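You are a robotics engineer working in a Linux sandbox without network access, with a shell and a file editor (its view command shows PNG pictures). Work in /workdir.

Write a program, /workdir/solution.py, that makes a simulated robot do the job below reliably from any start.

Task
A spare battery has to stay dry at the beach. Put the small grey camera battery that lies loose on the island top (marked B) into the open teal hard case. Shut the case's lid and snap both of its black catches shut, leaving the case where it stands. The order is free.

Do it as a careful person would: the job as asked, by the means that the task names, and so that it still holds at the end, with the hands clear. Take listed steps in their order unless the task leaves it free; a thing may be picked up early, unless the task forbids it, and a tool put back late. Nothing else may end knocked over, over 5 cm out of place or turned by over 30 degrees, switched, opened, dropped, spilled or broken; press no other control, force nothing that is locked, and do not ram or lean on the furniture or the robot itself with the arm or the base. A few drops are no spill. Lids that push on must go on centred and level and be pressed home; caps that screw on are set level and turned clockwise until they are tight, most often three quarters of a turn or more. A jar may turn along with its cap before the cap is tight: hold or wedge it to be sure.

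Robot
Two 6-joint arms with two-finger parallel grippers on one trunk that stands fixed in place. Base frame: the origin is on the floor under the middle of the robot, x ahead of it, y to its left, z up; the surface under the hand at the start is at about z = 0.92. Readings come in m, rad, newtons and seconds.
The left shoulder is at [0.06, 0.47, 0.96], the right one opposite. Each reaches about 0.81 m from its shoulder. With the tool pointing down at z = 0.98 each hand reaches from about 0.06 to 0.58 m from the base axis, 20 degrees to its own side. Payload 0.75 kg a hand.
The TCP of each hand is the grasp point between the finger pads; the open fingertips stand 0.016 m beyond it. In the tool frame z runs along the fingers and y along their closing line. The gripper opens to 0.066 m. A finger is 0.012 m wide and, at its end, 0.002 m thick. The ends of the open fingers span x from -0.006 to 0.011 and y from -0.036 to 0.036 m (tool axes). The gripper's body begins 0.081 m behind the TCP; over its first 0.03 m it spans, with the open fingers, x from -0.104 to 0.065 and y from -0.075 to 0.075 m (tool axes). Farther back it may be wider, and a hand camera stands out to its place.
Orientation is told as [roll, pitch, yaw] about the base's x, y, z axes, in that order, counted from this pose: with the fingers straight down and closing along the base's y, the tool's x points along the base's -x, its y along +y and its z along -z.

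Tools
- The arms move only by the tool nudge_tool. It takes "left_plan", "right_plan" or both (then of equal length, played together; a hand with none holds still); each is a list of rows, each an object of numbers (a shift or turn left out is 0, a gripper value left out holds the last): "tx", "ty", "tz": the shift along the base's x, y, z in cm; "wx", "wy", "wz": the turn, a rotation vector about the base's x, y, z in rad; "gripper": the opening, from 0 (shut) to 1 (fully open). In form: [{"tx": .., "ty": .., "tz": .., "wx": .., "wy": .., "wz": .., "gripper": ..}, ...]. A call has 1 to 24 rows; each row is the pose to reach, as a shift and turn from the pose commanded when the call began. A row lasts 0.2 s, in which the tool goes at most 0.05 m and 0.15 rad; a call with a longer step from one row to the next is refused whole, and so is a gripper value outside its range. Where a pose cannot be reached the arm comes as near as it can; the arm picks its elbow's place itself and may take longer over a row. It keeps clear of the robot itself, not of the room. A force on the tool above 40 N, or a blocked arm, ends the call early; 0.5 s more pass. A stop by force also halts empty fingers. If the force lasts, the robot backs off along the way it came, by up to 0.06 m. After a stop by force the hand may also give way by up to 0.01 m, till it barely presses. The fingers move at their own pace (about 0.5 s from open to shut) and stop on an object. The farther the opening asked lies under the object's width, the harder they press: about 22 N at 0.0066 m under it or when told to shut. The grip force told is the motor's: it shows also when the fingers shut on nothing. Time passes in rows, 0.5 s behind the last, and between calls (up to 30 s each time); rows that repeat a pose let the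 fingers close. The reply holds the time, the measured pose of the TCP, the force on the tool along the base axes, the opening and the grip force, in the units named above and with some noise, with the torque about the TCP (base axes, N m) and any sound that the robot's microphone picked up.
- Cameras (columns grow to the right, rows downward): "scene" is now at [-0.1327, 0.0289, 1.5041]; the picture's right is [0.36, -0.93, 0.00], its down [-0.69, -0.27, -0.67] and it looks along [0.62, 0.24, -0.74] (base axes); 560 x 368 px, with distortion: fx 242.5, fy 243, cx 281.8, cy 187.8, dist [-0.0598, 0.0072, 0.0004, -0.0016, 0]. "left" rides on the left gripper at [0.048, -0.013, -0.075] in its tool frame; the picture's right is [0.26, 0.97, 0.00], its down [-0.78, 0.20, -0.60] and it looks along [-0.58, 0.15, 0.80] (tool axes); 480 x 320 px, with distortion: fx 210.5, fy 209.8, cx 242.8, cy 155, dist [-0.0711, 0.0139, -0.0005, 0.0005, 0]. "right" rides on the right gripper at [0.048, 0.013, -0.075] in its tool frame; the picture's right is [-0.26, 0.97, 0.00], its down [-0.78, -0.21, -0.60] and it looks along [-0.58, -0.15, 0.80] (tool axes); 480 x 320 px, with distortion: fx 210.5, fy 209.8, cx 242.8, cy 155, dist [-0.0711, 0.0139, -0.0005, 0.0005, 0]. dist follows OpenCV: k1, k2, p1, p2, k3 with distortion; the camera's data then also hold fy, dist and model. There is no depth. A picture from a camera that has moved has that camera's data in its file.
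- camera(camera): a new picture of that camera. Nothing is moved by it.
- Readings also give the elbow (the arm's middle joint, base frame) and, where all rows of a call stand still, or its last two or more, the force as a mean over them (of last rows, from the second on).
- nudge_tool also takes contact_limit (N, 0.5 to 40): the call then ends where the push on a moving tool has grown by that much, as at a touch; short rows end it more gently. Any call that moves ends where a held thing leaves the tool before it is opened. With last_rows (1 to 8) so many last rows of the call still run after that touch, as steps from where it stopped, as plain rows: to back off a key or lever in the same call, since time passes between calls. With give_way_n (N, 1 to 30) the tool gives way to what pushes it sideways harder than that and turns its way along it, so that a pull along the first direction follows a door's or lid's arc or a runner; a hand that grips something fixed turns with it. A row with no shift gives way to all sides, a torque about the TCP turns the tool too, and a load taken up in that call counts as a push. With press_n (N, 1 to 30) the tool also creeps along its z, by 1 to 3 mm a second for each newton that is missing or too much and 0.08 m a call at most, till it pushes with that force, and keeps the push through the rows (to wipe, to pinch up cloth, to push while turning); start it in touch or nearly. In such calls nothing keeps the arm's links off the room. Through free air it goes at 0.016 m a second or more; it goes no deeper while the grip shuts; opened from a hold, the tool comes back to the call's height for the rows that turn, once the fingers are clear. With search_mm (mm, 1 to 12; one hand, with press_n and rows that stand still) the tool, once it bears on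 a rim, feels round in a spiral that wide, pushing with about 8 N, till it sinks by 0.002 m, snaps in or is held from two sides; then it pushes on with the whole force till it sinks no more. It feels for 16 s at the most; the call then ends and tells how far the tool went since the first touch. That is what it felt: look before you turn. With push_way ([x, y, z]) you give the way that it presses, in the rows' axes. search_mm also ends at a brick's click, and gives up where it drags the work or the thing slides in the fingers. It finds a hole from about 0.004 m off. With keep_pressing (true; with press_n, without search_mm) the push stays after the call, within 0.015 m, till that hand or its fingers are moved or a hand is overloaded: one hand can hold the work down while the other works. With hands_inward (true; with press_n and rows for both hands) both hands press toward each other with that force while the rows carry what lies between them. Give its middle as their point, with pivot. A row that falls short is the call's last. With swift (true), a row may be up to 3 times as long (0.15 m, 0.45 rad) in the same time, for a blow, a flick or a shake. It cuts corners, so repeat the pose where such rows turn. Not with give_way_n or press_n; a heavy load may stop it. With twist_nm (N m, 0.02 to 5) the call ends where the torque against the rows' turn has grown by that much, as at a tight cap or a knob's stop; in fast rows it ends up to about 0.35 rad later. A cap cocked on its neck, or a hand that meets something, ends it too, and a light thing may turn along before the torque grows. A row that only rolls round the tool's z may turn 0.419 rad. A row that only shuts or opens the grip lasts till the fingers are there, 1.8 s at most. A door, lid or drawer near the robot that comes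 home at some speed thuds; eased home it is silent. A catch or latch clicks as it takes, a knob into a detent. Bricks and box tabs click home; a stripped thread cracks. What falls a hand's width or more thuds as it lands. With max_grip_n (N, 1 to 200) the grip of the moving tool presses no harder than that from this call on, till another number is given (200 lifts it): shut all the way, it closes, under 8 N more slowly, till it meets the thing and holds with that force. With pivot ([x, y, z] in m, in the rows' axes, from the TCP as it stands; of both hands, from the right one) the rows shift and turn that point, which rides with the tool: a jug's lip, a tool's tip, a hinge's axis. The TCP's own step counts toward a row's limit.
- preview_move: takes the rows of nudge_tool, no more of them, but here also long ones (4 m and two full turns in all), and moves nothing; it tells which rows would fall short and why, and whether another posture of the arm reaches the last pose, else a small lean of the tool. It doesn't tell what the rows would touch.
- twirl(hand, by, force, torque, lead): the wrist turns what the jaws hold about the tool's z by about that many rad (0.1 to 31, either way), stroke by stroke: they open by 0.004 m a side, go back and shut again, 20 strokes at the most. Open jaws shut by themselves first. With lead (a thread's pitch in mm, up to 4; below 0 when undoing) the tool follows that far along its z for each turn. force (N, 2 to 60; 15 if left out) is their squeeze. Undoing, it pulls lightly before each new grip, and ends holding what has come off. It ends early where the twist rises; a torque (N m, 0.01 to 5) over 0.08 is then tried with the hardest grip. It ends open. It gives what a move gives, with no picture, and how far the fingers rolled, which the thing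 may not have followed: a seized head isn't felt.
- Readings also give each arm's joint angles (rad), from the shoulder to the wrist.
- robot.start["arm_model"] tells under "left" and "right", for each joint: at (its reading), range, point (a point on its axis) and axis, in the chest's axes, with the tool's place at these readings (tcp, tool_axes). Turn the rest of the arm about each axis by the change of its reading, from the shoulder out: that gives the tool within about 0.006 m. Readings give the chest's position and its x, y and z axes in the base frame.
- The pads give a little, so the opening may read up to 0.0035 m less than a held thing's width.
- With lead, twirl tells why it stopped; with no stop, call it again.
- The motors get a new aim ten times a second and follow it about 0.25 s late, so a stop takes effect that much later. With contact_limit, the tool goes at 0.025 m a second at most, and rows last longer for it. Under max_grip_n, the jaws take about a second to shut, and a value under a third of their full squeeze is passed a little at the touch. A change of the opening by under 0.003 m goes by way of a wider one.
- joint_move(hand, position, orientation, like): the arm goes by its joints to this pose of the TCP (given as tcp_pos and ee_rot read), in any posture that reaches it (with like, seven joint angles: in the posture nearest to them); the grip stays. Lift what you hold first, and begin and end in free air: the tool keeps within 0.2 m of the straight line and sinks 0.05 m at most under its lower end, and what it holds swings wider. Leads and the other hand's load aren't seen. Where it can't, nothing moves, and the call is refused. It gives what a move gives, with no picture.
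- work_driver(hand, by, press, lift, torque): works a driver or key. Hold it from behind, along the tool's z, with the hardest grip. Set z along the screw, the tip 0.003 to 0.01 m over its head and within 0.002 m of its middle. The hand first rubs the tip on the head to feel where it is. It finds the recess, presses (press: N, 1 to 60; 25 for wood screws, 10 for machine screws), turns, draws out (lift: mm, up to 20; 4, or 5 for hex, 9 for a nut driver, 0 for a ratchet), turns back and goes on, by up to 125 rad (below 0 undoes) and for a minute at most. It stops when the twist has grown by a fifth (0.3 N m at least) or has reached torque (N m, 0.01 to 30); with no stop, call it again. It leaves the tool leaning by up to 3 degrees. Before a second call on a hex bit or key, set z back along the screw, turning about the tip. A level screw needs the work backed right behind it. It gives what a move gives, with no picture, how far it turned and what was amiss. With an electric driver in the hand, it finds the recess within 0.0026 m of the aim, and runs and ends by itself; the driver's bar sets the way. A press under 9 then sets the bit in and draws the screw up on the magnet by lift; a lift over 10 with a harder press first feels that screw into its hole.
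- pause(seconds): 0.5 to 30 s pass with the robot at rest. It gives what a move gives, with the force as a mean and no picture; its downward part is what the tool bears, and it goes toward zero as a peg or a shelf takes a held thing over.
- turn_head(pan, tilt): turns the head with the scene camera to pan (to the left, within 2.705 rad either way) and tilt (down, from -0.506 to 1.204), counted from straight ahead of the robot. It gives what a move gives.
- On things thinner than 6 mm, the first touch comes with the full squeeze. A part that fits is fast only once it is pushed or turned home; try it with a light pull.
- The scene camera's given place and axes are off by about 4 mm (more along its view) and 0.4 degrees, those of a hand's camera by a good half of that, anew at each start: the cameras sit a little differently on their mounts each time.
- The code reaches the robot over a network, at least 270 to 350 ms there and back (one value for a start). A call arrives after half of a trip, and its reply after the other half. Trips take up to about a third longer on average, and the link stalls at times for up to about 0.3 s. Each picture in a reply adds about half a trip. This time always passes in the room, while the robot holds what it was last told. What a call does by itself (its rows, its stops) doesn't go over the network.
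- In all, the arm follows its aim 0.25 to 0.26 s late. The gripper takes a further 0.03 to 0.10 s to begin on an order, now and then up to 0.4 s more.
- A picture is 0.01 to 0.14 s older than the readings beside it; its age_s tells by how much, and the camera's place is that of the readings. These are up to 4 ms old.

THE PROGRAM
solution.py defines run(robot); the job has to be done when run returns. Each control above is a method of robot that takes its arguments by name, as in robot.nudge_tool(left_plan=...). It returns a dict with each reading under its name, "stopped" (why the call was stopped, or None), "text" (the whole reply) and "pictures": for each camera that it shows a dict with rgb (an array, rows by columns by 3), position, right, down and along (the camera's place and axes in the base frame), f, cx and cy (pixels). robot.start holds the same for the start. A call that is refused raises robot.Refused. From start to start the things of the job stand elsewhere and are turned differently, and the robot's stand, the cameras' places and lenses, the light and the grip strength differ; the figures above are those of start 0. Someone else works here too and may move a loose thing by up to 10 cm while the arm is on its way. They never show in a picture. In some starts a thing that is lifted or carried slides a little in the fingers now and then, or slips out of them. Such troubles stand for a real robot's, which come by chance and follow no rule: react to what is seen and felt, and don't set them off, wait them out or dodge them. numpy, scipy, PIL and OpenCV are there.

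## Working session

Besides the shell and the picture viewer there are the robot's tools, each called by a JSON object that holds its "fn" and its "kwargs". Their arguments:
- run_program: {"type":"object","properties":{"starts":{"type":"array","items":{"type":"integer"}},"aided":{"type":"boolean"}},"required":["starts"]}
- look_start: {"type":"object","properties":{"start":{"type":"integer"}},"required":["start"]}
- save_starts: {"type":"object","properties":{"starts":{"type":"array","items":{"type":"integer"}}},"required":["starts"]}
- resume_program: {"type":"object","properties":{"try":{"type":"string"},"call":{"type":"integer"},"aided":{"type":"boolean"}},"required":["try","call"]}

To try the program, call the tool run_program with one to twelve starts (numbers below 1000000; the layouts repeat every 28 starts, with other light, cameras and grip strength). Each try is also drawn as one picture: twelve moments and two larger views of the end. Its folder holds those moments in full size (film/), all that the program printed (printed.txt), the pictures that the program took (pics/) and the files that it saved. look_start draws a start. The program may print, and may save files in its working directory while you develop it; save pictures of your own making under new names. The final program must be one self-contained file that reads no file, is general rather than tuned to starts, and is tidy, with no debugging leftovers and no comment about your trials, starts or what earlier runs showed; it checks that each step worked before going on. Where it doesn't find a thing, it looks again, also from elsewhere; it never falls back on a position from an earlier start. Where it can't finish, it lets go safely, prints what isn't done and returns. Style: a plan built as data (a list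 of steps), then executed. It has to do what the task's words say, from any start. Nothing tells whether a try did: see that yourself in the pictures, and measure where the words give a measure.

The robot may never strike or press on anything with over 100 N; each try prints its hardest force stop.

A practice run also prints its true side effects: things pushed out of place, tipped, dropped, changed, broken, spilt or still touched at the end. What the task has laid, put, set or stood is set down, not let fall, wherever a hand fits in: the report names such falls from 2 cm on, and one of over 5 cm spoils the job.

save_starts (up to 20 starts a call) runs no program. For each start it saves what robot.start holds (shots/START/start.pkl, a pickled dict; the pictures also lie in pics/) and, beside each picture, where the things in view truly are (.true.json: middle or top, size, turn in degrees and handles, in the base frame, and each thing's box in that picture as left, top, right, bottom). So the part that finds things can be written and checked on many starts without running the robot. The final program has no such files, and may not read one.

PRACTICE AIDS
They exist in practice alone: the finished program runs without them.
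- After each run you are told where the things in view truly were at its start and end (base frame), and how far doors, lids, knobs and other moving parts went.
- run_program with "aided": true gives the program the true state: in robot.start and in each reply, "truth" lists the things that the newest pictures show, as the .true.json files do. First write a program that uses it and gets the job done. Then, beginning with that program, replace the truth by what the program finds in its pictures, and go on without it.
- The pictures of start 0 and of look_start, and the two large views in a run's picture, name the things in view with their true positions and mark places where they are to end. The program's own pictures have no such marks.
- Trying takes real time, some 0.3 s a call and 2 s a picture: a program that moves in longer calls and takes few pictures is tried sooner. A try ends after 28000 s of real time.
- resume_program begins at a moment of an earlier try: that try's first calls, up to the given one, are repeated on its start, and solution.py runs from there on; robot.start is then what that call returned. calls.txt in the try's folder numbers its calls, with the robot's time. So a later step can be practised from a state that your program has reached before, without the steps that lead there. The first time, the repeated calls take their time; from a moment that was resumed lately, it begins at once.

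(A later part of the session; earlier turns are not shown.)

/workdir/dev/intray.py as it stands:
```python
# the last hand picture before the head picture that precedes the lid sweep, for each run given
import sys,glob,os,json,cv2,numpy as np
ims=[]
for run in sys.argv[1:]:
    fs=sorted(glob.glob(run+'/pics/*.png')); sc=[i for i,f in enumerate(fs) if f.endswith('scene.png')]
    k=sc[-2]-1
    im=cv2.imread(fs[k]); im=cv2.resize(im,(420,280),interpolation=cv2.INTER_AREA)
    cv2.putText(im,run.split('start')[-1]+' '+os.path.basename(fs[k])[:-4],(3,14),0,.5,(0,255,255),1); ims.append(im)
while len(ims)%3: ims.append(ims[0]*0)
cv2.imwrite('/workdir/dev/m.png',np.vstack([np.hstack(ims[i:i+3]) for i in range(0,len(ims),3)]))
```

View /workdir/dev/m.png

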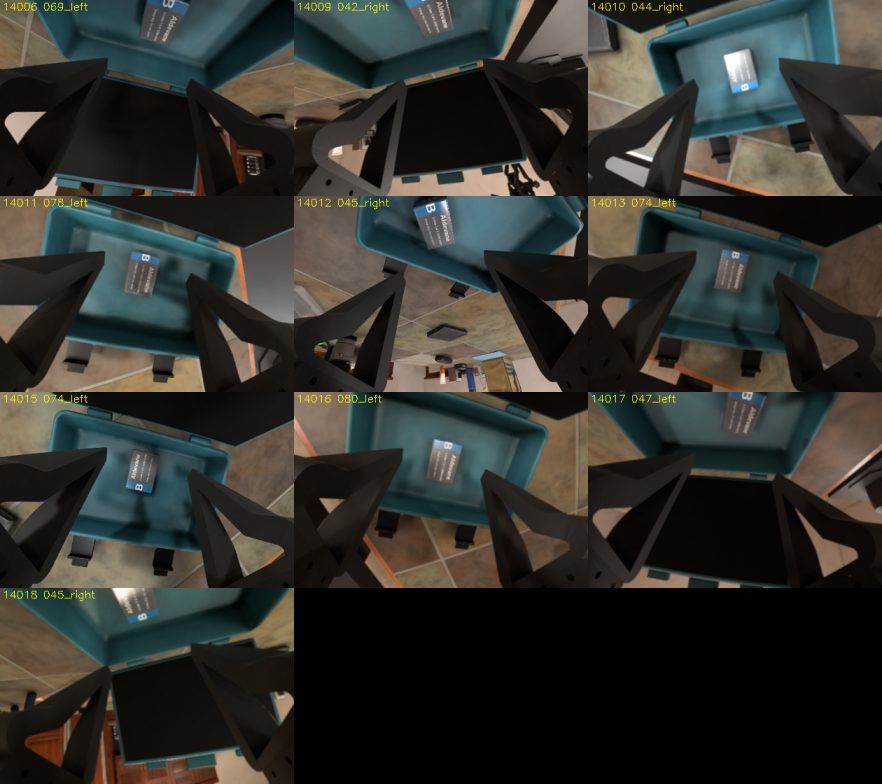

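{"fn": "run_program", "kwargs": {"starts": [14019,14020,14021,14022,14023,14024,14025,14026,14027]}}

```text
start 14019: the program ran to its end; ended at 266 s after 151 calls; force stops 0; side effects: none; picture: runs/039_start14019/film.png
truly, at the start (base frame, m): camera battery middle [0.675, -0.279, 0.929], turned 41.0 degrees; hard case middle [0.47, 0.061, 0.945], turned -66.0 degrees; hard case lid middle [0.555, 0.098, 1.037], turned to 100.4 degrees (shut 0.0, open 120.0); left case catch middle [0.368, 0.076, 0.948], turned to 80.0 degrees (shut 0.0, open 80.0); right case catch middle [0.412, -0.025, 0.948], turned to 80.0 degrees (shut 0.0, open 80.0)
truly, at the end (base frame, m): hard case middle [0.471, 0.06, 0.945], turned -66.0 degrees; hard case lid middle [0.474, 0.062, 0.977], turned to -0.0 degrees (shut 0.0, open 120.0); left case catch middle [0.384, 0.083, 0.969], turned to 0.0 degrees (shut 0.0, open 80.0); right case catch middle [0.428, -0.018, 0.969], turned to 0.0 degrees (shut 0.0, open 80.0)
truly, parts that move: hard case lid turns from 0 (shut) to 120 (open) degrees: 100.4 at the start, -0 to 100.4 on the way, -0 at the end; left case catch turns from 0 (shut) to 80 (open) degrees: 80 at the start, 0 to 80 on the way, 0 at the end; right case catch turns from 0 (shut) to 80 (open) degrees: 80 at the start, 0 to 80 on the way, 0 at the end; tripod leg turns from -60 (shut) to 60 (open) degrees: -0 at the start, -0 to -0 on the way, -0 at the end; tripod leg turns from -60 (shut) to 60 (open) degrees: -0 at the start, -0 to -0 on the way, -0 at the end; tripod leg turns from -60 (shut) to 60 (open) degrees: -0 at the start, -0 to -0 on the way, -0 at the end; tripod leg turns from -60 (shut) to 60 (open) degrees: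 0 at the start, 0 to 0 on the way, 0 at the end; tripod leg turns from -60 (shut) to 60 (open) degrees: -0 at the start, -0 to -0 on the way, -0 at the end
The job is done.

start 14020: the program ran to its end; ended at 284 s after 152 calls; force stops 0; side effects: none; picture: runs/039_start14020/film.png
truly, at the start (base frame, m): camera battery middle [0.49, -0.143, 0.929], turned -149.0 degrees; hard case middle [0.525, 0.198, 0.945], turned 145.0 degrees; hard case lid middle [0.471, 0.122, 1.037], turned to 100.4 degrees (shut 0.0, open 120.0); left case catch middle [0.62, 0.238, 0.948], turned to 80.0 degrees (shut 0.0, open 80.0); right case catch middle [0.531, 0.302, 0.948], turned to 80.0 degrees (shut 0.0, open 80.0)
truly, at the end (base frame, m): hard case middle [0.53, 0.199, 0.945], turned 144.0 degrees; hard case lid middle [0.528, 0.196, 0.977], turned to -0.0 degrees (shut 0.0, open 120.0); left case catch middle [0.616, 0.224, 0.969], turned to 0.0 degrees (shut 0.0, open 80.0); right case catch middle [0.526, 0.288, 0.969], turned to 0.0 degrees (shut 0.0, open 80.0); wallet middle [0.616, 0.44, 0.929], turned -76.0 degrees
truly, parts that move: hard case lid turns from 0 (shut) to 120 (open) degrees: 100.4 at the start, -0 to 100.4 on the way, -0 at the end; left case catch turns from 0 (shut) to 80 (open) degrees: 80 at the start, 0 to 80 on the way, 0 at the end; right case catch turns from 0 (shut) to 80 (open) degrees: 80 at the start, 0 to 80 on the way, 0 at the end; tripod leg turns from -60 (shut) to 60 (open) degrees: -0 at the start, -0 to -0 on the way, -0 at the end; tripod leg turns from -60 (shut) to 60 (open) degrees: -0 at the start, -0 to -0 on the way, -0 at the end; tripod leg turns from -60 (shut) to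 60 (open) degrees: 0 at the start, 0 to 0 on the way, 0 at the end; tripod leg turns from -60 (shut) to 60 (open) degrees: -0 at the start, -0 to -0 on the way, -0 at the end; tripod leg turns from -60 (shut) to 60 (open) degrees: -0 at the start, -0 to -0 on the way, -0 at the end
The job is done.

start 14021: the program ran to its end; ended at 279 s after 153 calls; force stops 0; side effects: none; picture: runs/039_start14021/film.png
truly, at the start (base frame, m): camera battery middle [0.574, -0.025, 0.929], turned -160.0 degrees; hard case middle [0.404, 0.147, 0.945], turned -109.0 degrees; hard case lid middle [0.492, 0.117, 1.037], turned to 100.4 degrees (shut 0.0, open 120.0); left case catch middle [0.339, 0.227, 0.948], turned to 80.0 degrees (shut 0.0, open 80.0); right case catch middle [0.303, 0.123, 0.948], turned to 80.0 degrees (shut 0.0, open 80.0)
truly, at the end (base frame, m): hard case middle [0.406, 0.143, 0.945], turned -109.0 degrees; hard case lid middle [0.41, 0.142, 0.977], turned to -0.0 degrees (shut 0.0, open 120.0); left case catch middle [0.358, 0.218, 0.969], turned to 0.0 degrees (shut 0.0, open 80.0); right case catch middle [0.322, 0.114, 0.969], turned to 0.1 degrees (shut 0.0, open 80.0)
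truly, parts that move: hard case lid turns from 0 (shut) to 120 (open) degrees: 100.4 at the start, -0 to 100.5 on the way, -0 at the end; left case catch turns from 0 (shut) to 80 (open) degrees: 80 at the start, 0 to 80 on the way, 0 at the end; right case catch turns from 0 (shut) to 80 (open) degrees: 80 at the start, 0.1 to 80 on the way, 0.1 at the end; tripod leg turns from -60 (shut) to 60 (open) degrees: 0 at the start, 0 to 0 on the way, 0 at the end; tripod leg turns from -60 (shut) to 60 (open) degrees: -0 at the start, -0 to -0 on the way, -0 at the end; tripod leg turns from -60 (shut) to 60 (open) degrees: -0 at the start, -0 to -0 on the way, -0 at the end; tripod leg turns from -60 (shut) to 60 (open) degrees: -0 at the start, -0 to -0 on the way, -0 at the end; tripod leg turns from -60 (shut) to 60 (open) degrees: -0 at the start, -0 to -0 on the way, -0 at the end
The job is done.

start 14022: the program ran to its end; ended at 277 s after 155 calls; force stops 0; side effects: none; picture: runs/039_start14022/film.png
truly, at the start (base frame, m): camera battery middle [0.448, -0.04, 0.929], turned -120.0 degrees; hard case middle [0.457, 0.146, 0.945], turned -144.0 degrees; hard case lid middle [0.511, 0.071, 1.037], turned to 100.4 degrees (shut 0.0, open 120.0); left case catch middle [0.451, 0.249, 0.948], turned to 80.0 degrees (shut 0.0, open 80.0); right case catch middle [0.361, 0.185, 0.948], turned to 80.0 degrees (shut 0.0, open 80.0)
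truly, at the end (base frame, m): hard case middle [0.459, 0.144, 0.945], turned -144.0 degrees; hard case lid middle [0.461, 0.141, 0.977], turned to -0.0 degrees (shut 0.0, open 120.0); left case catch middle [0.462, 0.233, 0.969], turned to 0.0 degrees (shut 0.0, open 80.0); right case catch middle [0.373, 0.169, 0.969], turned to 0.0 degrees (shut 0.0, open 80.0)
truly, parts that move: hard case lid turns from 0 (shut) to 120 (open) degrees: 100.4 at the start, -0 to 100.5 on the way, -0 at the end; left case catch turns from 0 (shut) to 80 (open) degrees: 80 at the start, 0 to 80 on the way, 0 at the end; right case catch turns from 0 (shut) to 80 (open) degrees: 80 at the start, 0 to 80 on the way, 0 at the end; tripod leg turns from -60 (shut) to 60 (open) degrees: -0 at the start, -0 to -0 on the way, -0 at the end; tripod leg turns from -60 (shut) to 60 (open) degrees: 0 at the start, 0 to 0 on the way, 0 at the end; tripod leg turns from -60 (shut) to 60 (open) degrees: -0 at the start, -0 to -0 on the way, -0 at the end; tripod leg turns from -60 (shut) to 60 (open) degrees: -0 at the start, -0 to -0 on the way, -0 at the end; tripod leg turns from -60 (shut) to 60 (open) degrees: -0 at the start, -0 to -0 on the way, -0 at the end
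The job is done.

start 14023: the program ran to its end; ended at 275 s after 149 calls; force stops 0; side effects: none; picture: runs/039_start14023/film.png
truly, at the start (base frame, m): camera battery middle [0.432, -0.141, 0.929], turned 28.0 degrees; hard case middle [0.446, 0.055, 0.945], turned -118.0 degrees; hard case lid middle [0.528, 0.012, 1.037], turned to 100.4 degrees (shut 0.0, open 120.0); left case catch middle [0.393, 0.145, 0.948], turned to 80.0 degrees (shut 0.0, open 80.0); right case catch middle [0.342, 0.047, 0.948], turned to 80.0 degrees (shut 0.0, open 80.0); tripod leg middle [0.64, -0.457, 0.95], turned to -0.0 degrees (shut -60.0, open 60.0); tripod leg middle [0.672, -0.442, 0.996], turned to -0.0 degrees (shut -60.0, open 60.0); tripod leg middle [0.705, -0.426, 1.042], turned to -0.0 degrees (shut -60.0, open 60.0); tripod head middle [0.722, -0.434, 1.132], turned to 12.0 degrees (shut -45.0, open 45.0); wallet middle [0.639, 0.34, 0.929], turned -76.0 degrees; flexible tripod middle [0.73, -0.422, 1.096], turned -90.0 degrees
truly, at the end (base frame, m): hard case middle [0.446, 0.055, 0.945], turned -117.0 degrees; hard case lid middle [0.449, 0.053, 0.977], turned to -0.0 degrees (shut 0.0, open 120.0); left case catch middle [0.409, 0.136, 0.969], turned to 0.0 degrees (shut 0.0, open 80.0); right case catch middle [0.358, 0.038, 0.969], turned to 0.1 degrees (shut 0.0, open 80.0); tripod leg middle [0.64, -0.457, 0.95], turned to -0.0 degrees (shut -60.0, open 60.0); tripod leg middle [0.672, -0.442, 0.996], turned to -0.0 degrees (shut -60.0, open 60.0)
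truly, parts that move: hard case lid turns from 0 (shut) to 120 (open) degrees: 100.4 at the start, -0 to 100.4 on the way, -0 at the end; left case catch turns from 0 (shut) to 80 (open) degrees: 80 at the start, 0 to 80 on the way, 0 at the end; right case catch turns from 0 (shut) to 80 (open) degrees: 80 at the start, 0.1 to 80 on the way, 0.1 at the end; tripod leg turns from -60 (shut) to 60 (open) degrees: -0 at the start, -0 to -0 on the way, -0 at the end; tripod leg turns from -60 (shut) to 60 (open) degrees: -0 at the start, -0 to -0 on the way, -0 at the end; tripod leg turns from -60 (shut) to 60 (open) degrees: -0 at the start, -0 to -0 on the way, -0 at the end; tripod head turns from -45 (shut) to 45 (open) degrees: 12 at the start, 12 to 12 on the way, 12 at the end; tripod leg turns from -60 (shut) to 60 (open) degrees: 0 at the start, 0 to 0 on the way, 0 at the end
The job is done.

start 14024: the program ran to its end; ended at 253 s after 148 calls; force stops 0; side effects: none; picture: runs/039_start14024/film.png
truly, at the start (base frame, m): camera battery middle [0.473, -0.216, 0.929], turned 114.0 degrees; hard case middle [0.417, 0.108, 0.945], turned 17.0 degrees; hard case lid middle [0.39, 0.197, 1.037], turned to 100.4 degrees (shut 0.0, open 120.0); left case catch middle [0.391, 0.008, 0.948], turned to 80.0 degrees (shut 0.0, open 80.0); right case catch middle [0.496, 0.04, 0.948], turned to 80.0 degrees (shut 0.0, open 80.0); wallet middle [0.608, 0.29, 0.929], turned -76.0 degrees; tripod leg middle [0.69, -0.507, 0.95], turned to -0.0 degrees (shut -60.0, open 60.0)
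truly, at the end (base frame, m): hard case middle [0.419, 0.108, 0.945], turned 17.0 degrees; hard case lid middle [0.418, 0.112, 0.977], turned to -0.0 degrees (shut 0.0, open 120.0); left case catch middle [0.387, 0.025, 0.969], turned to 0.0 degrees (shut 0.0, open 80.0); right case catch middle [0.492, 0.057, 0.969], turned to 0.1 degrees (shut 0.0, open 80.0)
truly, parts that move: hard case lid turns from 0 (shut) to 120 (open) degrees: 100.4 at the start, -0 to 100.4 on the way, -0 at the end; left case catch turns from 0 (shut) to 80 (open) degrees: 80 at the start, 0 to 80 on the way, 0 at the end; right case catch turns from 0 (shut) to 80 (open) degrees: 80 at the start, 0.1 to 80 on the way, 0.1 at the end; tripod leg turns from -60 (shut) to 60 (open) degrees: -0 at the start, -0 to -0 on the way, -0 at the end; tripod leg turns from -60 (shut) to 60 (open) degrees: 0 at the start, 0 to 0 on the way, 0 at the end; tripod leg turns from -60 (shut) to 60 (open) degrees: -0 at the start, -0 to -0 on the way, -0 at the end; tripod leg turns from -60 (shut) to 60 (open) degrees: -0 at the start, -0 to -0 on the way, -0 at the end; tripod leg turns from -60 (shut) to 60 (open) degrees: -0 at the start, -0 to -0 on the way, -0 at the end
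The job is done.

start 14025: the program ran to its end; ended at 208 s after 125 calls; force stops 0; side effects: none; picture: runs/039_start14025/film.png
truly, at the start (base frame, m): camera battery middle [0.449, -0.08, 0.929], turned -136.0 degrees; hard case middle [0.573, 0.157, 0.945], turned -108.0 degrees; hard case lid middle [0.662, 0.128, 1.037], turned to 100.4 degrees (shut 0.0, open 120.0); left case catch middle [0.506, 0.235, 0.948], turned to 80.0 degrees (shut 0.0, open 80.0); right case catch middle [0.473, 0.131, 0.948], turned to 80.0 degrees (shut 0.0, open 80.0); tripod leg middle [0.64, -0.357, 0.95], turned to -0.0 degrees (shut -60.0, open 60.0); tripod leg middle [0.672, -0.342, 0.996], turned to -0.0 degrees (shut -60.0, open 60.0); tripod head middle [0.722, -0.334, 1.132], turned to 12.0 degrees (shut -45.0, open 45.0); tripod leg middle [0.705, -0.326, 1.042], turned to -0.0 degrees (shut -60.0, open 60.0)
truly, at the end (base frame, m): hard case middle [0.571, 0.157, 0.945], turned -108.0 degrees; hard case lid middle [0.575, 0.155, 0.977], turned to -0.0 degrees (shut 0.0, open 120.0); left case catch middle [0.521, 0.23, 0.969], turned to 0.0 degrees (shut 0.0, open 80.0); right case catch middle [0.488, 0.125, 0.969], turned to 0.0 degrees (shut 0.0, open 80.0); wallet middle [0.6, 0.533, 0.929], turned -76.0 degrees
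truly, parts that move: hard case lid turns from 0 (shut) to 120 (open) degrees: 100.4 at the start, -0 to 100.4 on the way, -0 at the end; left case catch turns from 0 (shut) to 80 (open) degrees: 80 at the start, 0 to 80 on the way, 0 at the end; right case catch turns from 0 (shut) to 80 (open) degrees: 80 at the start, 0 to 80 on the way, 0 at the end; tripod leg turns from -60 (shut) to 60 (open) degrees: -0 at the start, -0 to -0 on the way, -0 at the end; tripod leg turns from -60 (shut) to 60 (open) degrees: -0 at the start, -0 to -0 on the way, -0 at the end; tripod head turns from -45 (shut) to 45 (open) degrees: 12 at the start, 12 to 12 on the way, 12 at the end; tripod leg turns from -60 (shut) to 60 (open) degrees: -0 at the start, -0 to -0 on the way, -0 at the end; island top drawer slides from 0 (shut) to 380 (open) mm: 0 at the start, 0 to 0 on the way, 0 at the end
The job is done.

start 14026: the program ran to its end; ended at 285 s after 150 calls; force stops 0; side effects: none; picture: runs/039_start14026/film.png
truly, at the start (base frame, m): camera battery middle [0.504, -0.092, 0.929], turned -77.0 degrees; hard case middle [0.406, 0.101, 0.945], turned 101.0 degrees; hard case lid middle [0.315, 0.084, 1.037], turned to 100.4 degrees (shut 0.0, open 120.0); left case catch middle [0.502, 0.063, 0.948], turned to 80.0 degrees (shut 0.0, open 80.0); right case catch middle [0.482, 0.171, 0.948], turned to 80.0 degrees (shut 0.0, open 80.0); tripod leg middle [0.64, -0.457, 0.95], turned to -0.0 degrees (shut -60.0, open 60.0); tripod leg middle [0.672, -0.442, 0.996], turned to -0.0 degrees (shut -60.0, open 60.0); tripod leg middle [0.705, -0.426, 1.042], turned to -0.0 degrees (shut -60.0, open 60.0); tripod head middle [0.722, -0.434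, 1.132], turned to 12.0 degrees (shut -45.0, open 45.0); wallet middle [0.6, 0.269, 0.929], turned -76.0 degrees; flexible tripod middle [0.73, -0.422, 1.096], turned -90.0 degrees
truly, at the end (base frame, m): hard case middle [0.408, 0.1, 0.945], turned 100.0 degrees; hard case lid middle [0.405, 0.099, 0.977], turned to -0.0 degrees (shut 0.0, open 120.0); left case catch middle [0.487, 0.058, 0.969], turned to 0.0 degrees (shut 0.0, open 80.0); right case catch middle [0.468, 0.166, 0.969], turned to 0.0 degrees (shut 0.0, open 80.0); tripod leg middle [0.64, -0.457, 0.95], turned to -0.0 degrees (shut -60.0, open 60.0); tripod leg middle [0.672, -0.442, 0.996], turned to -0.0 degrees (shut -60.0, open 60.0)
truly, parts that move: hard case lid turns from 0 (shut) to 120 (open) degrees: 100.4 at the start, -0 to 100.4 on the way, -0 at the end; left case catch turns from 0 (shut) to 80 (open) degrees: 80 at the start, 0 to 80 on the way, 0 at the end; right case catch turns from 0 (shut) to 80 (open) degrees: 80 at the start, 0 to 80 on the way, 0 at the end; tripod leg turns from -60 (shut) to 60 (open) degrees: -0 at the start, -0 to -0 on the way, -0 at the end; tripod leg turns from -60 (shut) to 60 (open) degrees: -0 at the start, -0 to -0 on the way, -0 at the end; tripod leg turns from -60 (shut) to 60 (open) degrees: -0 at the start, -0 to -0 on the way, -0 at the end; tripod head turns from -45 (shut) to 45 (open) degrees: 12 at the start, 12 to 12 on the way, 12 at the end; tripod leg turns from -60 (shut) to 60 (open) degrees: -0 at the start, -0 to -0 on the way, -0 at the end
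The job is done.

start 14027: the program ran to its end; ended at 211 s after 126 calls; force stops 0; side effects: none; picture: runs/039_start14027/film.png
truly, at the start (base frame, m): camera battery middle [0.53, -0.23, 0.929], turned 125.0 degrees; hard case middle [0.476, -0.036, 0.945], turned -14.0 degrees; hard case lid middle [0.498, 0.054, 1.037], turned to 100.4 degrees (shut 0.0, open 120.0); left case catch middle [0.402, -0.108, 0.948], turned to 80.0 degrees (shut 0.0, open 80.0); right case catch middle [0.509, -0.134, 0.948], turned to 80.0 degrees (shut 0.0, open 80.0); wallet middle [0.6, 0.368, 0.929], turned -76.0 degrees; tripod leg middle [0.64, -0.357, 0.95], turned to -0.0 degrees (shut -60.0, open 60.0); tripod leg middle [0.672, -0.342, 0.996], turned to -0.0 degrees (shut -60.0, open 60.0); tripod head middle [0.722, -0.334, 1.132], turned to 12.0 degrees (shut -45.0, open 45.0); tripod leg middle [0.705, -0.326, 1.042], turned to -0.0 degrees (shut -60.0, open 60.0)
truly, at the end (base frame, m): hard case middle [0.477, -0.036, 0.945], turned -14.0 degrees; hard case lid middle [0.478, -0.032, 0.977], turned to -0.0 degrees (shut 0.0, open 120.0); left case catch middle [0.407, -0.091, 0.969], turned to 0.0 degrees (shut 0.0, open 80.0); right case catch middle [0.514, -0.117, 0.969], turned to 0.1 degrees (shut 0.0, open 80.0); wallet middle [0.6, 0.368, 0.929], turned -76.0 degrees
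truly, parts that move: hard case lid turns from 0 (shut) to 120 (open) degrees: 100.4 at the start, -0 to 100.4 on the way, -0 at the end; left case catch turns from 0 (shut) to 80 (open) degrees: 80 at the start, 0 to 80 on the way, 0 at the end; right case catch turns from 0 (shut) to 80 (open) degrees: 80 at the start, 0.1 to 80 on the way, 0.1 at the end; tripod leg turns from -60 (shut) to 60 (open) degrees: -0 at the start, -0 to -0 on the way, -0 at the end; tripod leg turns from -60 (shut) to 60 (open) degrees: -0 at the start, -0 to -0 on the way, -0 at the end; tripod head turns from -45 (shut) to 45 (open) degrees: 12 at the start, 12 to 12 on the way, 12 at the end; tripod leg turns from -60 (shut) to 60 (open) degrees: -0 at the start, -0 to -0 on the way, -0 at the end; tripod leg turns from -60 (shut) to 60 (open) degrees: 0 at the start, 0 to 0 on the way, 0 at the end
The job is done.
```

```bash
cd /workdir && python3 dev/intray.py runs/039_start* && python3 -c "
import cv2; im=cv2.imread('dev/m.png'); cv2.imwrite('dev/m039.png',cv2.resize(im,None,fx=.7,fy=.7,interpolation=cv2.INTER_AREA))"
```

```text
(no output)
```

View /workdir/dev/m039.png

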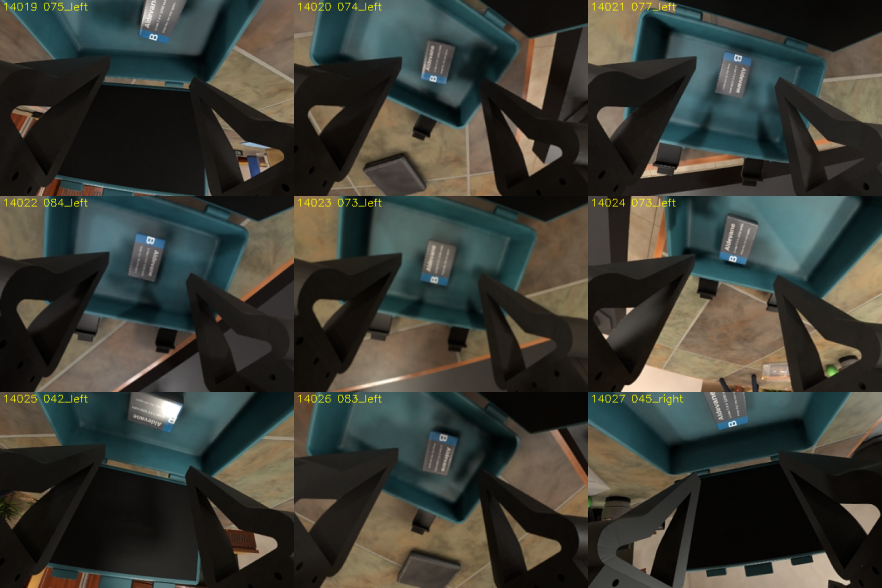

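{"fn": "run_program", "kwargs": {"starts": [16800,16801,16802,16803,16804,16805,16806,16807,16808]}}

```text
start 16800: the program ran to its end; ended at 237 s after 133 calls; force stops 0; side effects: none; picture: runs/040_start16800/film.png
truly, at the start (base frame, m): camera battery middle [0.345, -0.074, 0.929], turned 77.0 degrees; hard case middle [0.549, 0.234, 0.945], turned 114.0 degrees; hard case lid middle [0.464, 0.197, 1.037], turned to 100.4 degrees (shut 0.0, open 120.0); left case catch middle [0.651, 0.219, 0.948], turned to 80.0 degrees (shut 0.0, open 80.0); right case catch middle [0.607, 0.32, 0.948], turned to 80.0 degrees (shut 0.0, open 80.0); tripod leg middle [0.64, -0.457, 0.95], turned to -0.0 degrees (shut -60.0, open 60.0); tripod leg middle [0.672, -0.442, 0.996], turned to -0.0 degrees (shut -60.0, open 60.0); tripod leg middle [0.705, -0.426, 1.042], turned to -0.0 degrees (shut -60.0, open 60.0); tripod head middle [0.722, -0.434, 1.132], turned to 12.0 degrees (shut -45.0, open 45.0); flexible tripod middle [0.73, -0.422, 1.096], turned -90.0 degrees
truly, at the end (base frame, m): hard case middle [0.551, 0.234, 0.945], turned 113.0 degrees; hard case lid middle [0.548, 0.233, 0.977], turned to -0.0 degrees (shut 0.0, open 120.0); left case catch middle [0.638, 0.211, 0.969], turned to 0.1 degrees (shut 0.0, open 80.0); right case catch middle [0.594, 0.312, 0.969], turned to 0.0 degrees (shut 0.0, open 80.0); wallet middle [0.6, 0.481, 0.929], turned -76.0 degrees; tripod leg middle [0.64, -0.457, 0.95], turned to -0.0 degrees (shut -60.0, open 60.0)
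truly, parts that move: hard case lid turns from 0 (shut) to 120 (open) degrees: 100.4 at the start, -0 to 100.4 on the way, -0 at the end; left case catch turns from 0 (shut) to 80 (open) degrees: 80 at the start, 0.1 to 80 on the way, 0.1 at the end; right case catch turns from 0 (shut) to 80 (open) degrees: 80 at the start, 0 to 80 on the way, 0 at the end; tripod leg turns from -60 (shut) to 60 (open) degrees: -0 at the start, -0 to -0 on the way, -0 at the end; tripod leg turns from -60 (shut) to 60 (open) degrees: -0 at the start, -0 to -0 on the way, -0 at the end; tripod leg turns from -60 (shut) to 60 (open) degrees: -0 at the start, -0 to -0 on the way, -0 at the end; tripod head turns from -45 (shut) to 45 (open) degrees: 12 at the start, 12 to 12 on the way, 12 at the end; island top drawer slides from 0 (shut) to 380 (open) mm: 0 at the start, 0 to 0 on the way, 0 at the end
The job is done.

start 16801: the program ran to its end; ended at 205 s after 122 calls; force stops 0; side effects: none; picture: runs/040_start16801/film.png
truly, at the start (base frame, m): camera battery middle [0.436, -0.179, 0.929], turned 140.0 degrees; hard case middle [0.346, 0.05, 0.945], turned -69.0 degrees; hard case lid middle [0.433, 0.084, 1.037], turned to 100.4 degrees (shut 0.0, open 120.0); left case catch middle [0.245, 0.069, 0.948], turned to 80.0 degrees (shut 0.0, open 80.0); right case catch middle [0.285, -0.033, 0.948], turned to 80.0 degrees (shut 0.0, open 80.0); wallet middle [0.528, 0.34, 0.929], turned -76.0 degrees; tripod leg middle [0.64, -0.457, 0.95], turned to -0.0 degrees (shut -60.0, open 60.0); tripod leg middle [0.672, -0.442, 0.996], turned to -0.0 degrees (shut -60.0, open 60.0); tripod leg middle [0.705, -0.426, 1.042], turned to -0.0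 degrees (shut -60.0, open 60.0); tripod head middle [0.722, -0.434, 1.132], turned to 12.0 degrees (shut -45.0, open 45.0); flexible tripod middle [0.73, -0.422, 1.096], turned -90.0 degrees
truly, at the end (base frame, m): hard case middle [0.347, 0.051, 0.945], turned -69.0 degrees; hard case lid middle [0.351, 0.052, 0.977], turned to -0.0 degrees (shut 0.0, open 120.0); left case catch middle [0.262, 0.077, 0.969], turned to 0.1 degrees (shut 0.0, open 80.0); right case catch middle [0.302, -0.026, 0.969], turned to 0.0 degrees (shut 0.0, open 80.0); wallet middle [0.528, 0.34, 0.929], turned -76.0 degrees; tripod leg middle [0.64, -0.457, 0.95], turned to -0.0 degrees (shut -60.0, open 60.0)
truly, parts that move: hard case lid turns from 0 (shut) to 120 (open) degrees: 100.4 at the start, -0 to 100.4 on the way, -0 at the end; left case catch turns from 0 (shut) to 80 (open) degrees: 80 at the start, 0.1 to 80 on the way, 0.1 at the end; right case catch turns from 0 (shut) to 80 (open) degrees: 80 at the start, 0 to 80 on the way, 0 at the end; tripod leg turns from -60 (shut) to 60 (open) degrees: -0 at the start, -0 to -0 on the way, -0 at the end; tripod leg turns from -60 (shut) to 60 (open) degrees: -0 at the start, -0 to -0 on the way, -0 at the end; tripod leg turns from -60 (shut) to 60 (open) degrees: -0 at the start, -0 to -0 on the way, -0 at the end; tripod head turns from -45 (shut) to 45 (open) degrees: 12 at the start, 12 to 12 on the way, 12 at the end; tripod leg turns from -60 (shut) to 60 (open) degrees: 0 at the start, 0 to 0 on the way, 0 at the end
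The job is done.

start 16802: the program ran to its end; ended at 393 s after 195 calls; force stops 0; side effects: none; picture: runs/040_start16802/film.png
truly, at the start (base frame, m): camera battery middle [0.496, -0.09, 0.929], turned -138.0 degrees; hard case middle [0.433, 0.17, 0.945], turned -79.0 degrees; hard case lid middle [0.524, 0.188, 1.037], turned to 100.4 degrees (shut 0.0, open 120.0); left case catch middle [0.336, 0.207, 0.948], turned to 80.0 degrees (shut 0.0, open 80.0); right case catch middle [0.357, 0.099, 0.948], turned to 80.0 degrees (shut 0.0, open 80.0); tripod leg middle [0.64, -0.457, 0.95], turned to -0.0 degrees (shut -60.0, open 60.0); tripod leg middle [0.672, -0.442, 0.996], turned to -0.0 degrees (shut -60.0, open 60.0); tripod leg middle [0.705, -0.426, 1.042], turned to -0.0 degrees (shut -60.0, open 60.0); tripod head middle [0.722, -0.434, 1.132], turned to 12.0 degrees (shut -45.0, open 45.0); flexible tripod middle [0.73, -0.422, 1.096], turned -90.0 degrees
truly, at the end (base frame, m): hard case middle [0.432, 0.167, 0.945], turned -79.0 degrees; hard case lid middle [0.436, 0.168, 0.977], turned to -0.0 degrees (shut 0.0, open 120.0); left case catch middle [0.353, 0.208, 0.969], turned to 0.0 degrees (shut 0.0, open 80.0); right case catch middle [0.373, 0.1, 0.969], turned to 0.1 degrees (shut 0.0, open 80.0); wallet middle [0.6, 0.383, 0.929], turned -76.0 degrees; tripod leg middle [0.64, -0.457, 0.95], turned to -0.0 degrees (shut -60.0, open 60.0); tripod leg middle [0.672, -0.442, 0.996], turned to -0.0 degrees (shut -60.0, open 60.0)
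truly, parts that move: hard case lid turns from 0 (shut) to 120 (open) degrees: 100.4 at the start, -0 to 100.5 on the way, -0 at the end; left case catch turns from 0 (shut) to 80 (open) degrees: 80 at the start, 0 to 80 on the way, 0 at the end; right case catch turns from 0 (shut) to 80 (open) degrees: 80 at the start, 0.1 to 80 on the way, 0.1 at the end; tripod leg turns from -60 (shut) to 60 (open) degrees: -0 at the start, -0 to -0 on the way, -0 at the end; tripod leg turns from -60 (shut) to 60 (open) degrees: -0 at the start, -0 to -0 on the way, -0 at the end; tripod leg turns from -60 (shut) to 60 (open) degrees: -0 at the start, -0 to -0 on the way, -0 at the end; tripod head turns from -45 (shut) to 45 (open) degrees: 12 at the start, 12 to 12 on the way, 12 at the end; tripod leg turns from -60 (shut) to 60 (open) degrees: 0 at the start, 0 to 0 on the way, 0 at the end
Trying to put the battery into the case: the battery is not to be seen.
The job is done.

start 16803: the program ran to its end; ended at 255 s after 148 calls; force stops 0; side effects: none; picture: runs/040_start16803/film.png
truly, at the start (base frame, m): camera battery middle [0.433, -0.231, 0.929], turned -12.0 degrees; hard case middle [0.398, -0.041, 0.945], turned 106.0 degrees; hard case lid middle [0.309, -0.066, 1.037], turned to 100.4 degrees (shut 0.0, open 120.0); left case catch middle [0.497, -0.069, 0.948], turned to 80.0 degrees (shut 0.0, open 80.0); right case catch middle [0.467, 0.036, 0.948], turned to 80.0 degrees (shut 0.0, open 80.0); wallet middle [0.554, 0.19, 0.929], turned -76.0 degrees
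truly, at the end (base frame, m): hard case middle [0.4, -0.041, 0.945], turned 106.0 degrees; hard case lid middle [0.396, -0.042, 0.977], turned to -0.0 degrees (shut 0.0, open 120.0); left case catch middle [0.483, -0.074, 0.969], turned to 0.0 degrees (shut 0.0, open 80.0); right case catch middle [0.452, 0.031, 0.969], turned to 0.0 degrees (shut 0.0, open 80.0)
truly, parts that move: hard case lid turns from 0 (shut) to 120 (open) degrees: 100.4 at the start, -0 to 100.4 on the way, -0 at the end; left case catch turns from 0 (shut) to 80 (open) degrees: 80 at the start, 0 to 80 on the way, 0 at the end; right case catch turns from 0 (shut) to 80 (open) degrees: 80 at the start, 0 to 80 on the way, 0 at the end; island top drawer slides from 0 (shut) to 380 (open) mm: 0 at the start, 0 to 0 on the way, 0 at the end; tripod leg turns from -60 (shut) to 60 (open) degrees: 0 at the start, 0 to 0 on the way, 0 at the end; tripod leg turns from -60 (shut) to 60 (open) degrees: 0 at the start, 0 to 0 on the way, 0 at the end; tripod leg turns from -60 (shut) to 60 (open) degrees: -0 at the start, -0 to -0 on the way, -0 at the end; short lens zoom ring turns from 0 (shut) to 80 (open) degrees: 0 at the start, 0 to 0 on the way, 0 at the end
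The job is done.

start 16804: the program ran to its end; ended at 198 s after 121 calls; force stops 0; side effects: none; picture: runs/040_start16804/film.png
truly, at the start (base frame, m): camera battery middle [0.467, -0.003, 0.929], turned 52.0 degrees; hard case middle [0.519, 0.248, 0.945], turned -51.0 degrees; hard case lid middle [0.592, 0.306, 1.037], turned to 100.4 degrees (shut 0.0, open 120.0); left case catch middle [0.416, 0.236, 0.948], turned to 80.0 degrees (shut 0.0, open 80.0); right case catch middle [0.485, 0.15, 0.948], turned to 80.0 degrees (shut 0.0, open 80.0)
truly, at the end (base frame, m): hard case middle [0.521, 0.246, 0.945], turned -52.0 degrees; hard case lid middle [0.524, 0.249, 0.977], turned to -0.0 degrees (shut 0.0, open 120.0); left case catch middle [0.432, 0.246, 0.969], turned to 0.0 degrees (shut 0.0, open 80.0); right case catch middle [0.5, 0.16, 0.969], turned to 0.1 degrees (shut 0.0, open 80.0)
truly, parts that move: hard case lid turns from 0 (shut) to 120 (open) degrees: 100.4 at the start, -0 to 100.4 on the way, -0 at the end; left case catch turns from 0 (shut) to 80 (open) degrees: 80 at the start, 0 to 80 on the way, 0 at the end; right case catch turns from 0 (shut) to 80 (open) degrees: 80 at the start, 0.1 to 80 on the way, 0.1 at the end; island top drawer slides from 0 (shut) to 380 (open) mm: 0 at the start, 0 to 0 on the way, 0 at the end; tripod leg turns from -60 (shut) to 60 (open) degrees: 0 at the start, 0 to 0 on the way, 0 at the end; tripod leg turns from -60 (shut) to 60 (open) degrees: -0 at the start, -0 to -0 on the way, -0 at the end; tripod leg turns from -60 (shut) to 60 (open) degrees: -0 at the start, -0 to -0 on the way, -0 at the end; tripod leg turns from -60 (shut) to 60 (open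) degrees: -0 at the start, -0 to -0 on the way, -0 at the end
The job is done.

start 16805: the program ran to its end; ended at 298 s after 162 calls; force stops 0; side effects: none; picture: runs/040_start16805/film.png
truly, at the start (base frame, m): camera battery middle [0.603, -0.029, 0.929], turned 82.0 degrees; hard case middle [0.383, 0.118, 0.945], turned -125.0 degrees; hard case lid middle [0.459, 0.065, 1.037], turned to 100.4 degrees (shut 0.0, open 120.0); left case catch middle [0.342, 0.213, 0.948], turned to 80.0 degrees (shut 0.0, open 80.0); right case catch middle [0.279, 0.123, 0.948], turned to 80.0 degrees (shut 0.0, open 80.0); tripod leg middle [0.64, -0.457, 0.95], turned to -0.0 degrees (shut -60.0, open 60.0); tripod leg middle [0.672, -0.442, 0.996], turned to -0.0 degrees (shut -60.0, open 60.0); tripod leg middle [0.705, -0.426, 1.042], turned to -0.0 degrees (shut -60.0, open 60.0); tripod head middle [0.722, -0.434, 1.132], turned to 12.0 degrees (shut -45.0, open 45.0); flexible tripod middle [0.73, -0.422, 1.096], turned -90.0 degrees; wallet middle [0.6, 0.456, 0.929], turned -76.0 degrees
truly, at the end (base frame, m): hard case middle [0.382, 0.109, 0.945], turned -125.0 degrees; hard case lid middle [0.386, 0.107, 0.977], turned to -0.0 degrees (shut 0.0, open 120.0); left case catch middle [0.356, 0.194, 0.969], turned to 0.1 degrees (shut 0.0, open 80.0); right case catch middle [0.293, 0.103, 0.969], turned to 0.0 degrees (shut 0.0, open 80.0); wallet middle [0.6, 0.456, 0.929], turned -76.0 degrees; tripod leg middle [0.64, -0.457, 0.95], turned to -0.0 degrees (shut -60.0, open 60.0); tripod leg middle [0.672, -0.442, 0.996], turned to -0.0 degrees (shut -60.0, open 60.0)
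truly, parts that move: hard case lid turns from 0 (shut) to 120 (open) degrees: 100.4 at the start, -0 to 100.7 on the way, -0 at the end; left case catch turns from 0 (shut) to 80 (open) degrees: 80 at the start, 0.1 to 80 on the way, 0.1 at the end; right case catch turns from 0 (shut) to 80 (open) degrees: 80 at the start, 0 to 80 on the way, 0 at the end; tripod leg turns from -60 (shut) to 60 (open) degrees: -0 at the start, -0 to -0 on the way, -0 at the end; tripod leg turns from -60 (shut) to 60 (open) degrees: -0 at the start, -0 to -0 on the way, -0 at the end; tripod leg turns from -60 (shut) to 60 (open) degrees: -0 at the start, -0 to -0 on the way, -0 at the end; tripod head turns from -45 (shut) to 45 (open) degrees: 12 at the start, 12 to 12 on the way, 12 at the end; island top drawer slides from 0 (shut) to 380 (open) mm: 0 at the start, 0 to 0 on the way, 0 at the end
The job is done.

start 16806: the program ran to its end; ended at 290 s after 172 calls; force stops 0; side effects: none; picture: runs/040_start16806/film.png
truly, at the start (base frame, m): camera battery middle [0.541, -0.222, 0.929], turned -59.0 degrees; hard case middle [0.457, 0.015, 0.945], turned -145.0 degrees; hard case lid middle [0.51, -0.061, 1.037], turned to 100.4 degrees (shut 0.0, open 120.0); left case catch middle [0.452, 0.119, 0.948], turned to 80.0 degrees (shut 0.0, open 80.0); right case catch middle [0.362, 0.056, 0.948], turned to 80.0 degrees (shut 0.0, open 80.0); tripod leg middle [0.64, -0.357, 0.95], turned to -0.0 degrees (shut -60.0, open 60.0); tripod leg middle [0.672, -0.342, 0.996], turned to -0.0 degrees (shut -60.0, open 60.0); wallet middle [0.6, 0.27, 0.929], turned -76.0 degrees; tripod head middle [0.722, -0.334, 1.132], turned to 12.0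 degrees (shut -45.0, open 45.0); tripod leg middle [0.705, -0.326, 1.042], turned to -0.0 degrees (shut -60.0, open 60.0)
truly, at the end (base frame, m): hard case middle [0.46, 0.012, 0.945], turned -145.0 degrees; hard case lid middle [0.462, 0.009, 0.977], turned to -0.0 degrees (shut 0.0, open 120.0); left case catch middle [0.465, 0.101, 0.969], turned to 0.1 degrees (shut 0.0, open 80.0); right case catch middle [0.375, 0.038, 0.969], turned to 0.0 degrees (shut 0.0, open 80.0)
truly, parts that move: hard case lid turns from 0 (shut) to 120 (open) degrees: 100.4 at the start, -0 to 100.5 on the way, -0 at the end; left case catch turns from 0 (shut) to 80 (open) degrees: 80 at the start, 0.1 to 80 on the way, 0.1 at the end; right case catch turns from 0 (shut) to 80 (open) degrees: 80 at the start, 0 to 80 on the way, 0 at the end; tripod leg turns from -60 (shut) to 60 (open) degrees: -0 at the start, -0 to -0 on the way, -0 at the end; tripod leg turns from -60 (shut) to 60 (open) degrees: -0 at the start, -0 to -0 on the way, -0 at the end; tripod head turns from -45 (shut) to 45 (open) degrees: 12 at the start, 12 to 12 on the way, 12 at the end; tripod leg turns from -60 (shut) to 60 (open) degrees: -0 at the start, -0 to -0 on the way, -0 at the end; tripod leg turns from -60 (shut) to 60 (open) degrees: -0 at the start, -0 to -0 on the way, -0 at the end
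The job is done.

start 16807: the program ran to its end; ended at 267 s after 147 calls; force stops 0; side effects: none; picture: runs/040_start16807/film.png
truly, at the start (base frame, m): camera battery middle [0.57, 0.033, 0.929], turned -34.0 degrees; hard case middle [0.502, 0.197, 0.945], turned -155.0 degrees; hard case lid middle [0.542, 0.113, 1.037], turned to 100.4 degrees (shut 0.0, open 120.0); left case catch middle [0.514, 0.299, 0.948], turned to 80.0 degrees (shut 0.0, open 80.0); right case catch middle [0.415, 0.252, 0.948], turned to 80.0 degrees (shut 0.0, open 80.0)
truly, at the end (base frame, m): hard case middle [0.504, 0.197, 0.945], turned -155.0 degrees; hard case lid middle [0.505, 0.193, 0.977], turned to -0.0 degrees (shut 0.0, open 120.0); left case catch middle [0.525, 0.283, 0.969], turned to 0.0 degrees (shut 0.0, open 80.0); right case catch middle [0.425, 0.237, 0.969], turned to 0.0 degrees (shut 0.0, open 80.0)
truly, parts that move: hard case lid turns from 0 (shut) to 120 (open) degrees: 100.4 at the start, -0 to 100.4 on the way, -0 at the end; left case catch turns from 0 (shut) to 80 (open) degrees: 80 at the start, 0 to 80 on the way, 0 at the end; right case catch turns from 0 (shut) to 80 (open) degrees: 80 at the start, 0 to 80 on the way, 0 at the end; island top drawer slides from 0 (shut) to 380 (open) mm: 0 at the start, 0 to 0 on the way, 0 at the end; tripod leg turns from -60 (shut) to 60 (open) degrees: 0 at the start, 0 to 0 on the way, 0 at the end; tripod leg turns from -60 (shut) to 60 (open) degrees: -0 at the start, -0 to -0 on the way, -0 at the end; tripod leg turns from -60 (shut) to 60 (open) degrees: 0 at the start, 0 to 0 on the way, 0 at the end
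The job is done.

start 16808: the program ran to its end; ended at 269 s after 145 calls; force stops 0; side effects: none; picture: runs/040_start16808/film.png
truly, at the start (base frame, m): camera battery middle [0.43, -0.166, 0.929], turned 157.0 degrees; hard case middle [0.429, 0.059, 0.945], turned 168.0 degrees; hard case lid middle [0.41, -0.032, 1.037], turned to 100.4 degrees (shut 0.0, open 120.0); left case catch middle [0.501, 0.133, 0.948], turned to 80.0 degrees (shut 0.0, open 80.0); right case catch middle [0.394, 0.156, 0.948], turned to 80.0 degrees (shut 0.0, open 80.0); tripod leg middle [0.64, -0.557, 0.95], turned to -0.0 degrees (shut -60.0, open 60.0); tripod leg middle [0.672, -0.542, 0.996], turned to -0.0 degrees (shut -60.0, open 60.0); wallet middle [0.6, 0.279, 0.929], turned -76.0 degrees; tripod leg middle [0.705, -0.526, 1.042], turned to -0.0 degrees (shut -60.0, open 60.0); tripod head middle [0.722, -0.534, 1.132], turned to 12.0 degrees (shut -45.0, open 45.0); flexible tripod middle [0.73, -0.522, 1.096], turned -90.0 degrees; tripod leg middle [0.732, -0.485, 1.046], turned to -0.0 degrees (shut -60.0, open 60.0)
truly, at the end (base frame, m): hard case middle [0.431, 0.059, 0.945], turned 168.0 degrees; hard case lid middle [0.431, 0.055, 0.977], turned to -0.0 degrees (shut 0.0, open 120.0); left case catch middle [0.5, 0.116, 0.969], turned to 0.0 degrees (shut 0.0, open 80.0); right case catch middle [0.392, 0.139, 0.969], turned to 0.0 degrees (shut 0.0, open 80.0); tripod leg middle [0.64, -0.557, 0.95], turned to -0.0 degrees (shut -60.0, open 60.0); tripod leg middle [0.672, -0.542, 0.996], turned to -0.0 degrees (shut -60.0, open 60.0)
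truly, parts that move: hard case lid turns from 0 (shut) to 120 (open) degrees: 100.4 at the start, -0 to 100.4 on the way, -0 at the end; left case catch turns from 0 (shut) to 80 (open) degrees: 80 at the start, 0 to 80 on the way, 0 at the end; right case catch turns from 0 (shut) to 80 (open) degrees: 80 at the start, 0 to 80 on the way, 0 at the end; tripod leg turns from -60 (shut) to 60 (open) degrees: -0 at the start, -0 to -0 on the way, -0 at the end; tripod leg turns from -60 (shut) to 60 (open) degrees: -0 at the start, -0 to -0 on the way, -0 at the end; tripod leg turns from -60 (shut) to 60 (open) degrees: -0 at the start, -0 to -0 on the way, -0 at the end; tripod head turns from -45 (shut) to 45 (open) degrees: 12 at the start, 12 to 12 on the way, 12 at the end; tripod leg turns from -60 (shut) to 60 (open) degrees: -0 at the start, -0 to -0 on the way, -0 at the end
The job is done.
```

```bash
cd /workdir && python3 dev/intray.py runs/040_start* && python3 -c "
import cv2; im=cv2.imread('dev/m.png'); cv2.imwrite('dev/m040.png',cv2.resize(im,None,fx=.7,fy=.7,interpolation=cv2.INTER_AREA))"; for s in 16802 16803 16806; do echo $s $(ls runs/040_start$s/pics/*.png | xargs -n1 basename | sed 's/.png//;s/_left/L/;s/_right/R/;s/_scene/S/'); done; cat dev/mont.py
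```

```text
16802 000L 000R 000S 006L 007R 010S 014R 018R 038S 042L 049R 052R 058L 061L 069R 071R 078L 081L 087S 090L 096R 104L 107L 117L 130L 135S 138L 148S 151L 154L 166L 169L 173L 186L 192R 195R 206R 211L 216L 230L
16803 000L 000R 000S 006L 007R 009S 013R 017R 029R 042R 046S 050R 060S 065L 070L 084L 088L 093L 106L 108L 112L 128L 136R 139R 151R 154R 158R 172R
16806 000L 000R 000S 006L 007R 009S 013R 017R 041S 045L 049L 062L 076L 080S 084R 095S 099L 102L 115L 117L 122L 139L 142L 147L 163L 166L 170L 182L 184L 189L 201L
import sys,cv2,numpy as np
def prep(im,gamma=0.65): return (255*(im/255.)**gamma).astype(np.uint8)
def mont(ims,cols,out,scale=1):
    ims=[cv2.resize(i,None,fx=scale,fy=scale,interpolation=cv2.INTER_CUBIC) for i in ims]
    H=max(i.shape[0] for i in ims);W=max(i.shape[1] for i in ims)
    ims=[cv2.copyMakeBorder(i,0,H-i.shape[0],0,W-i.shape[1],0) for i in ims]
    while len(ims)%cols: ims.append(ims[0]*0)
    cv2.imwrite(out,np.vstack([np.hstack(ims[i:i+cols]) for i in range(0,len(ims),cols)]))
if __name__=='__main__':
    cols=int(sys.argv[1]);sc=float(sys.argv[2])
    ims=[]
    for f in sys.argv[3:]:
        im=prep(cv2.imread(f)); cv2.putText(im,f.split('/')[-1][:-4],(3,12),0,0.4,(0,255,255),1); ims.append(im)
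    mont(ims,cols,'/workdir/dev/m.png',sc)
```

View /workdir/dev/m040.png

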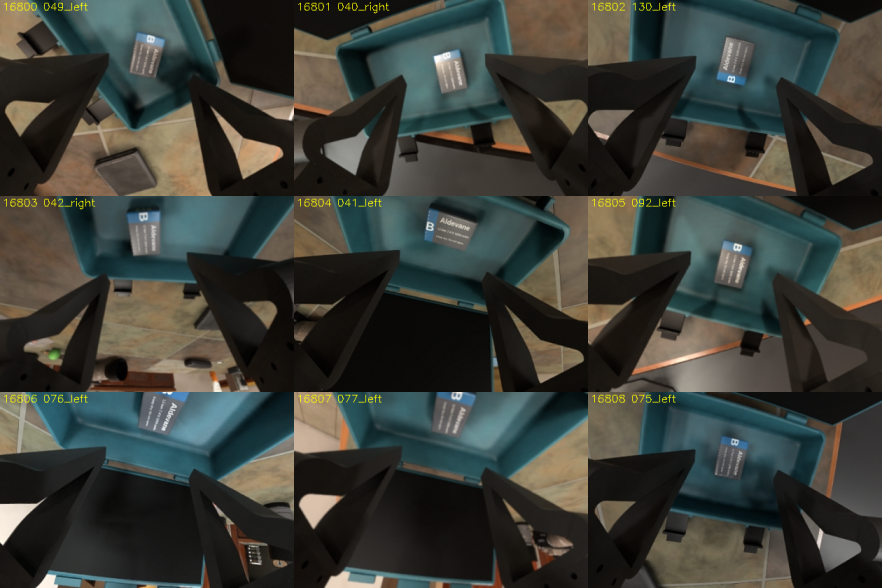

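```bash
cd /workdir/runs/040_start16802/pics && python3 ../../../dev/mont.py 4 0.6 038_scene.png 042_left.png 049_right.png 052_right.png 058_left.png 061_left.png 069_right.png 071_right.png 087_scene.png 090_left.png 096_right.png 104_left.png && cp ../../../dev/m.png ../../../dev/m16802.png
```

```text
(no output)
```

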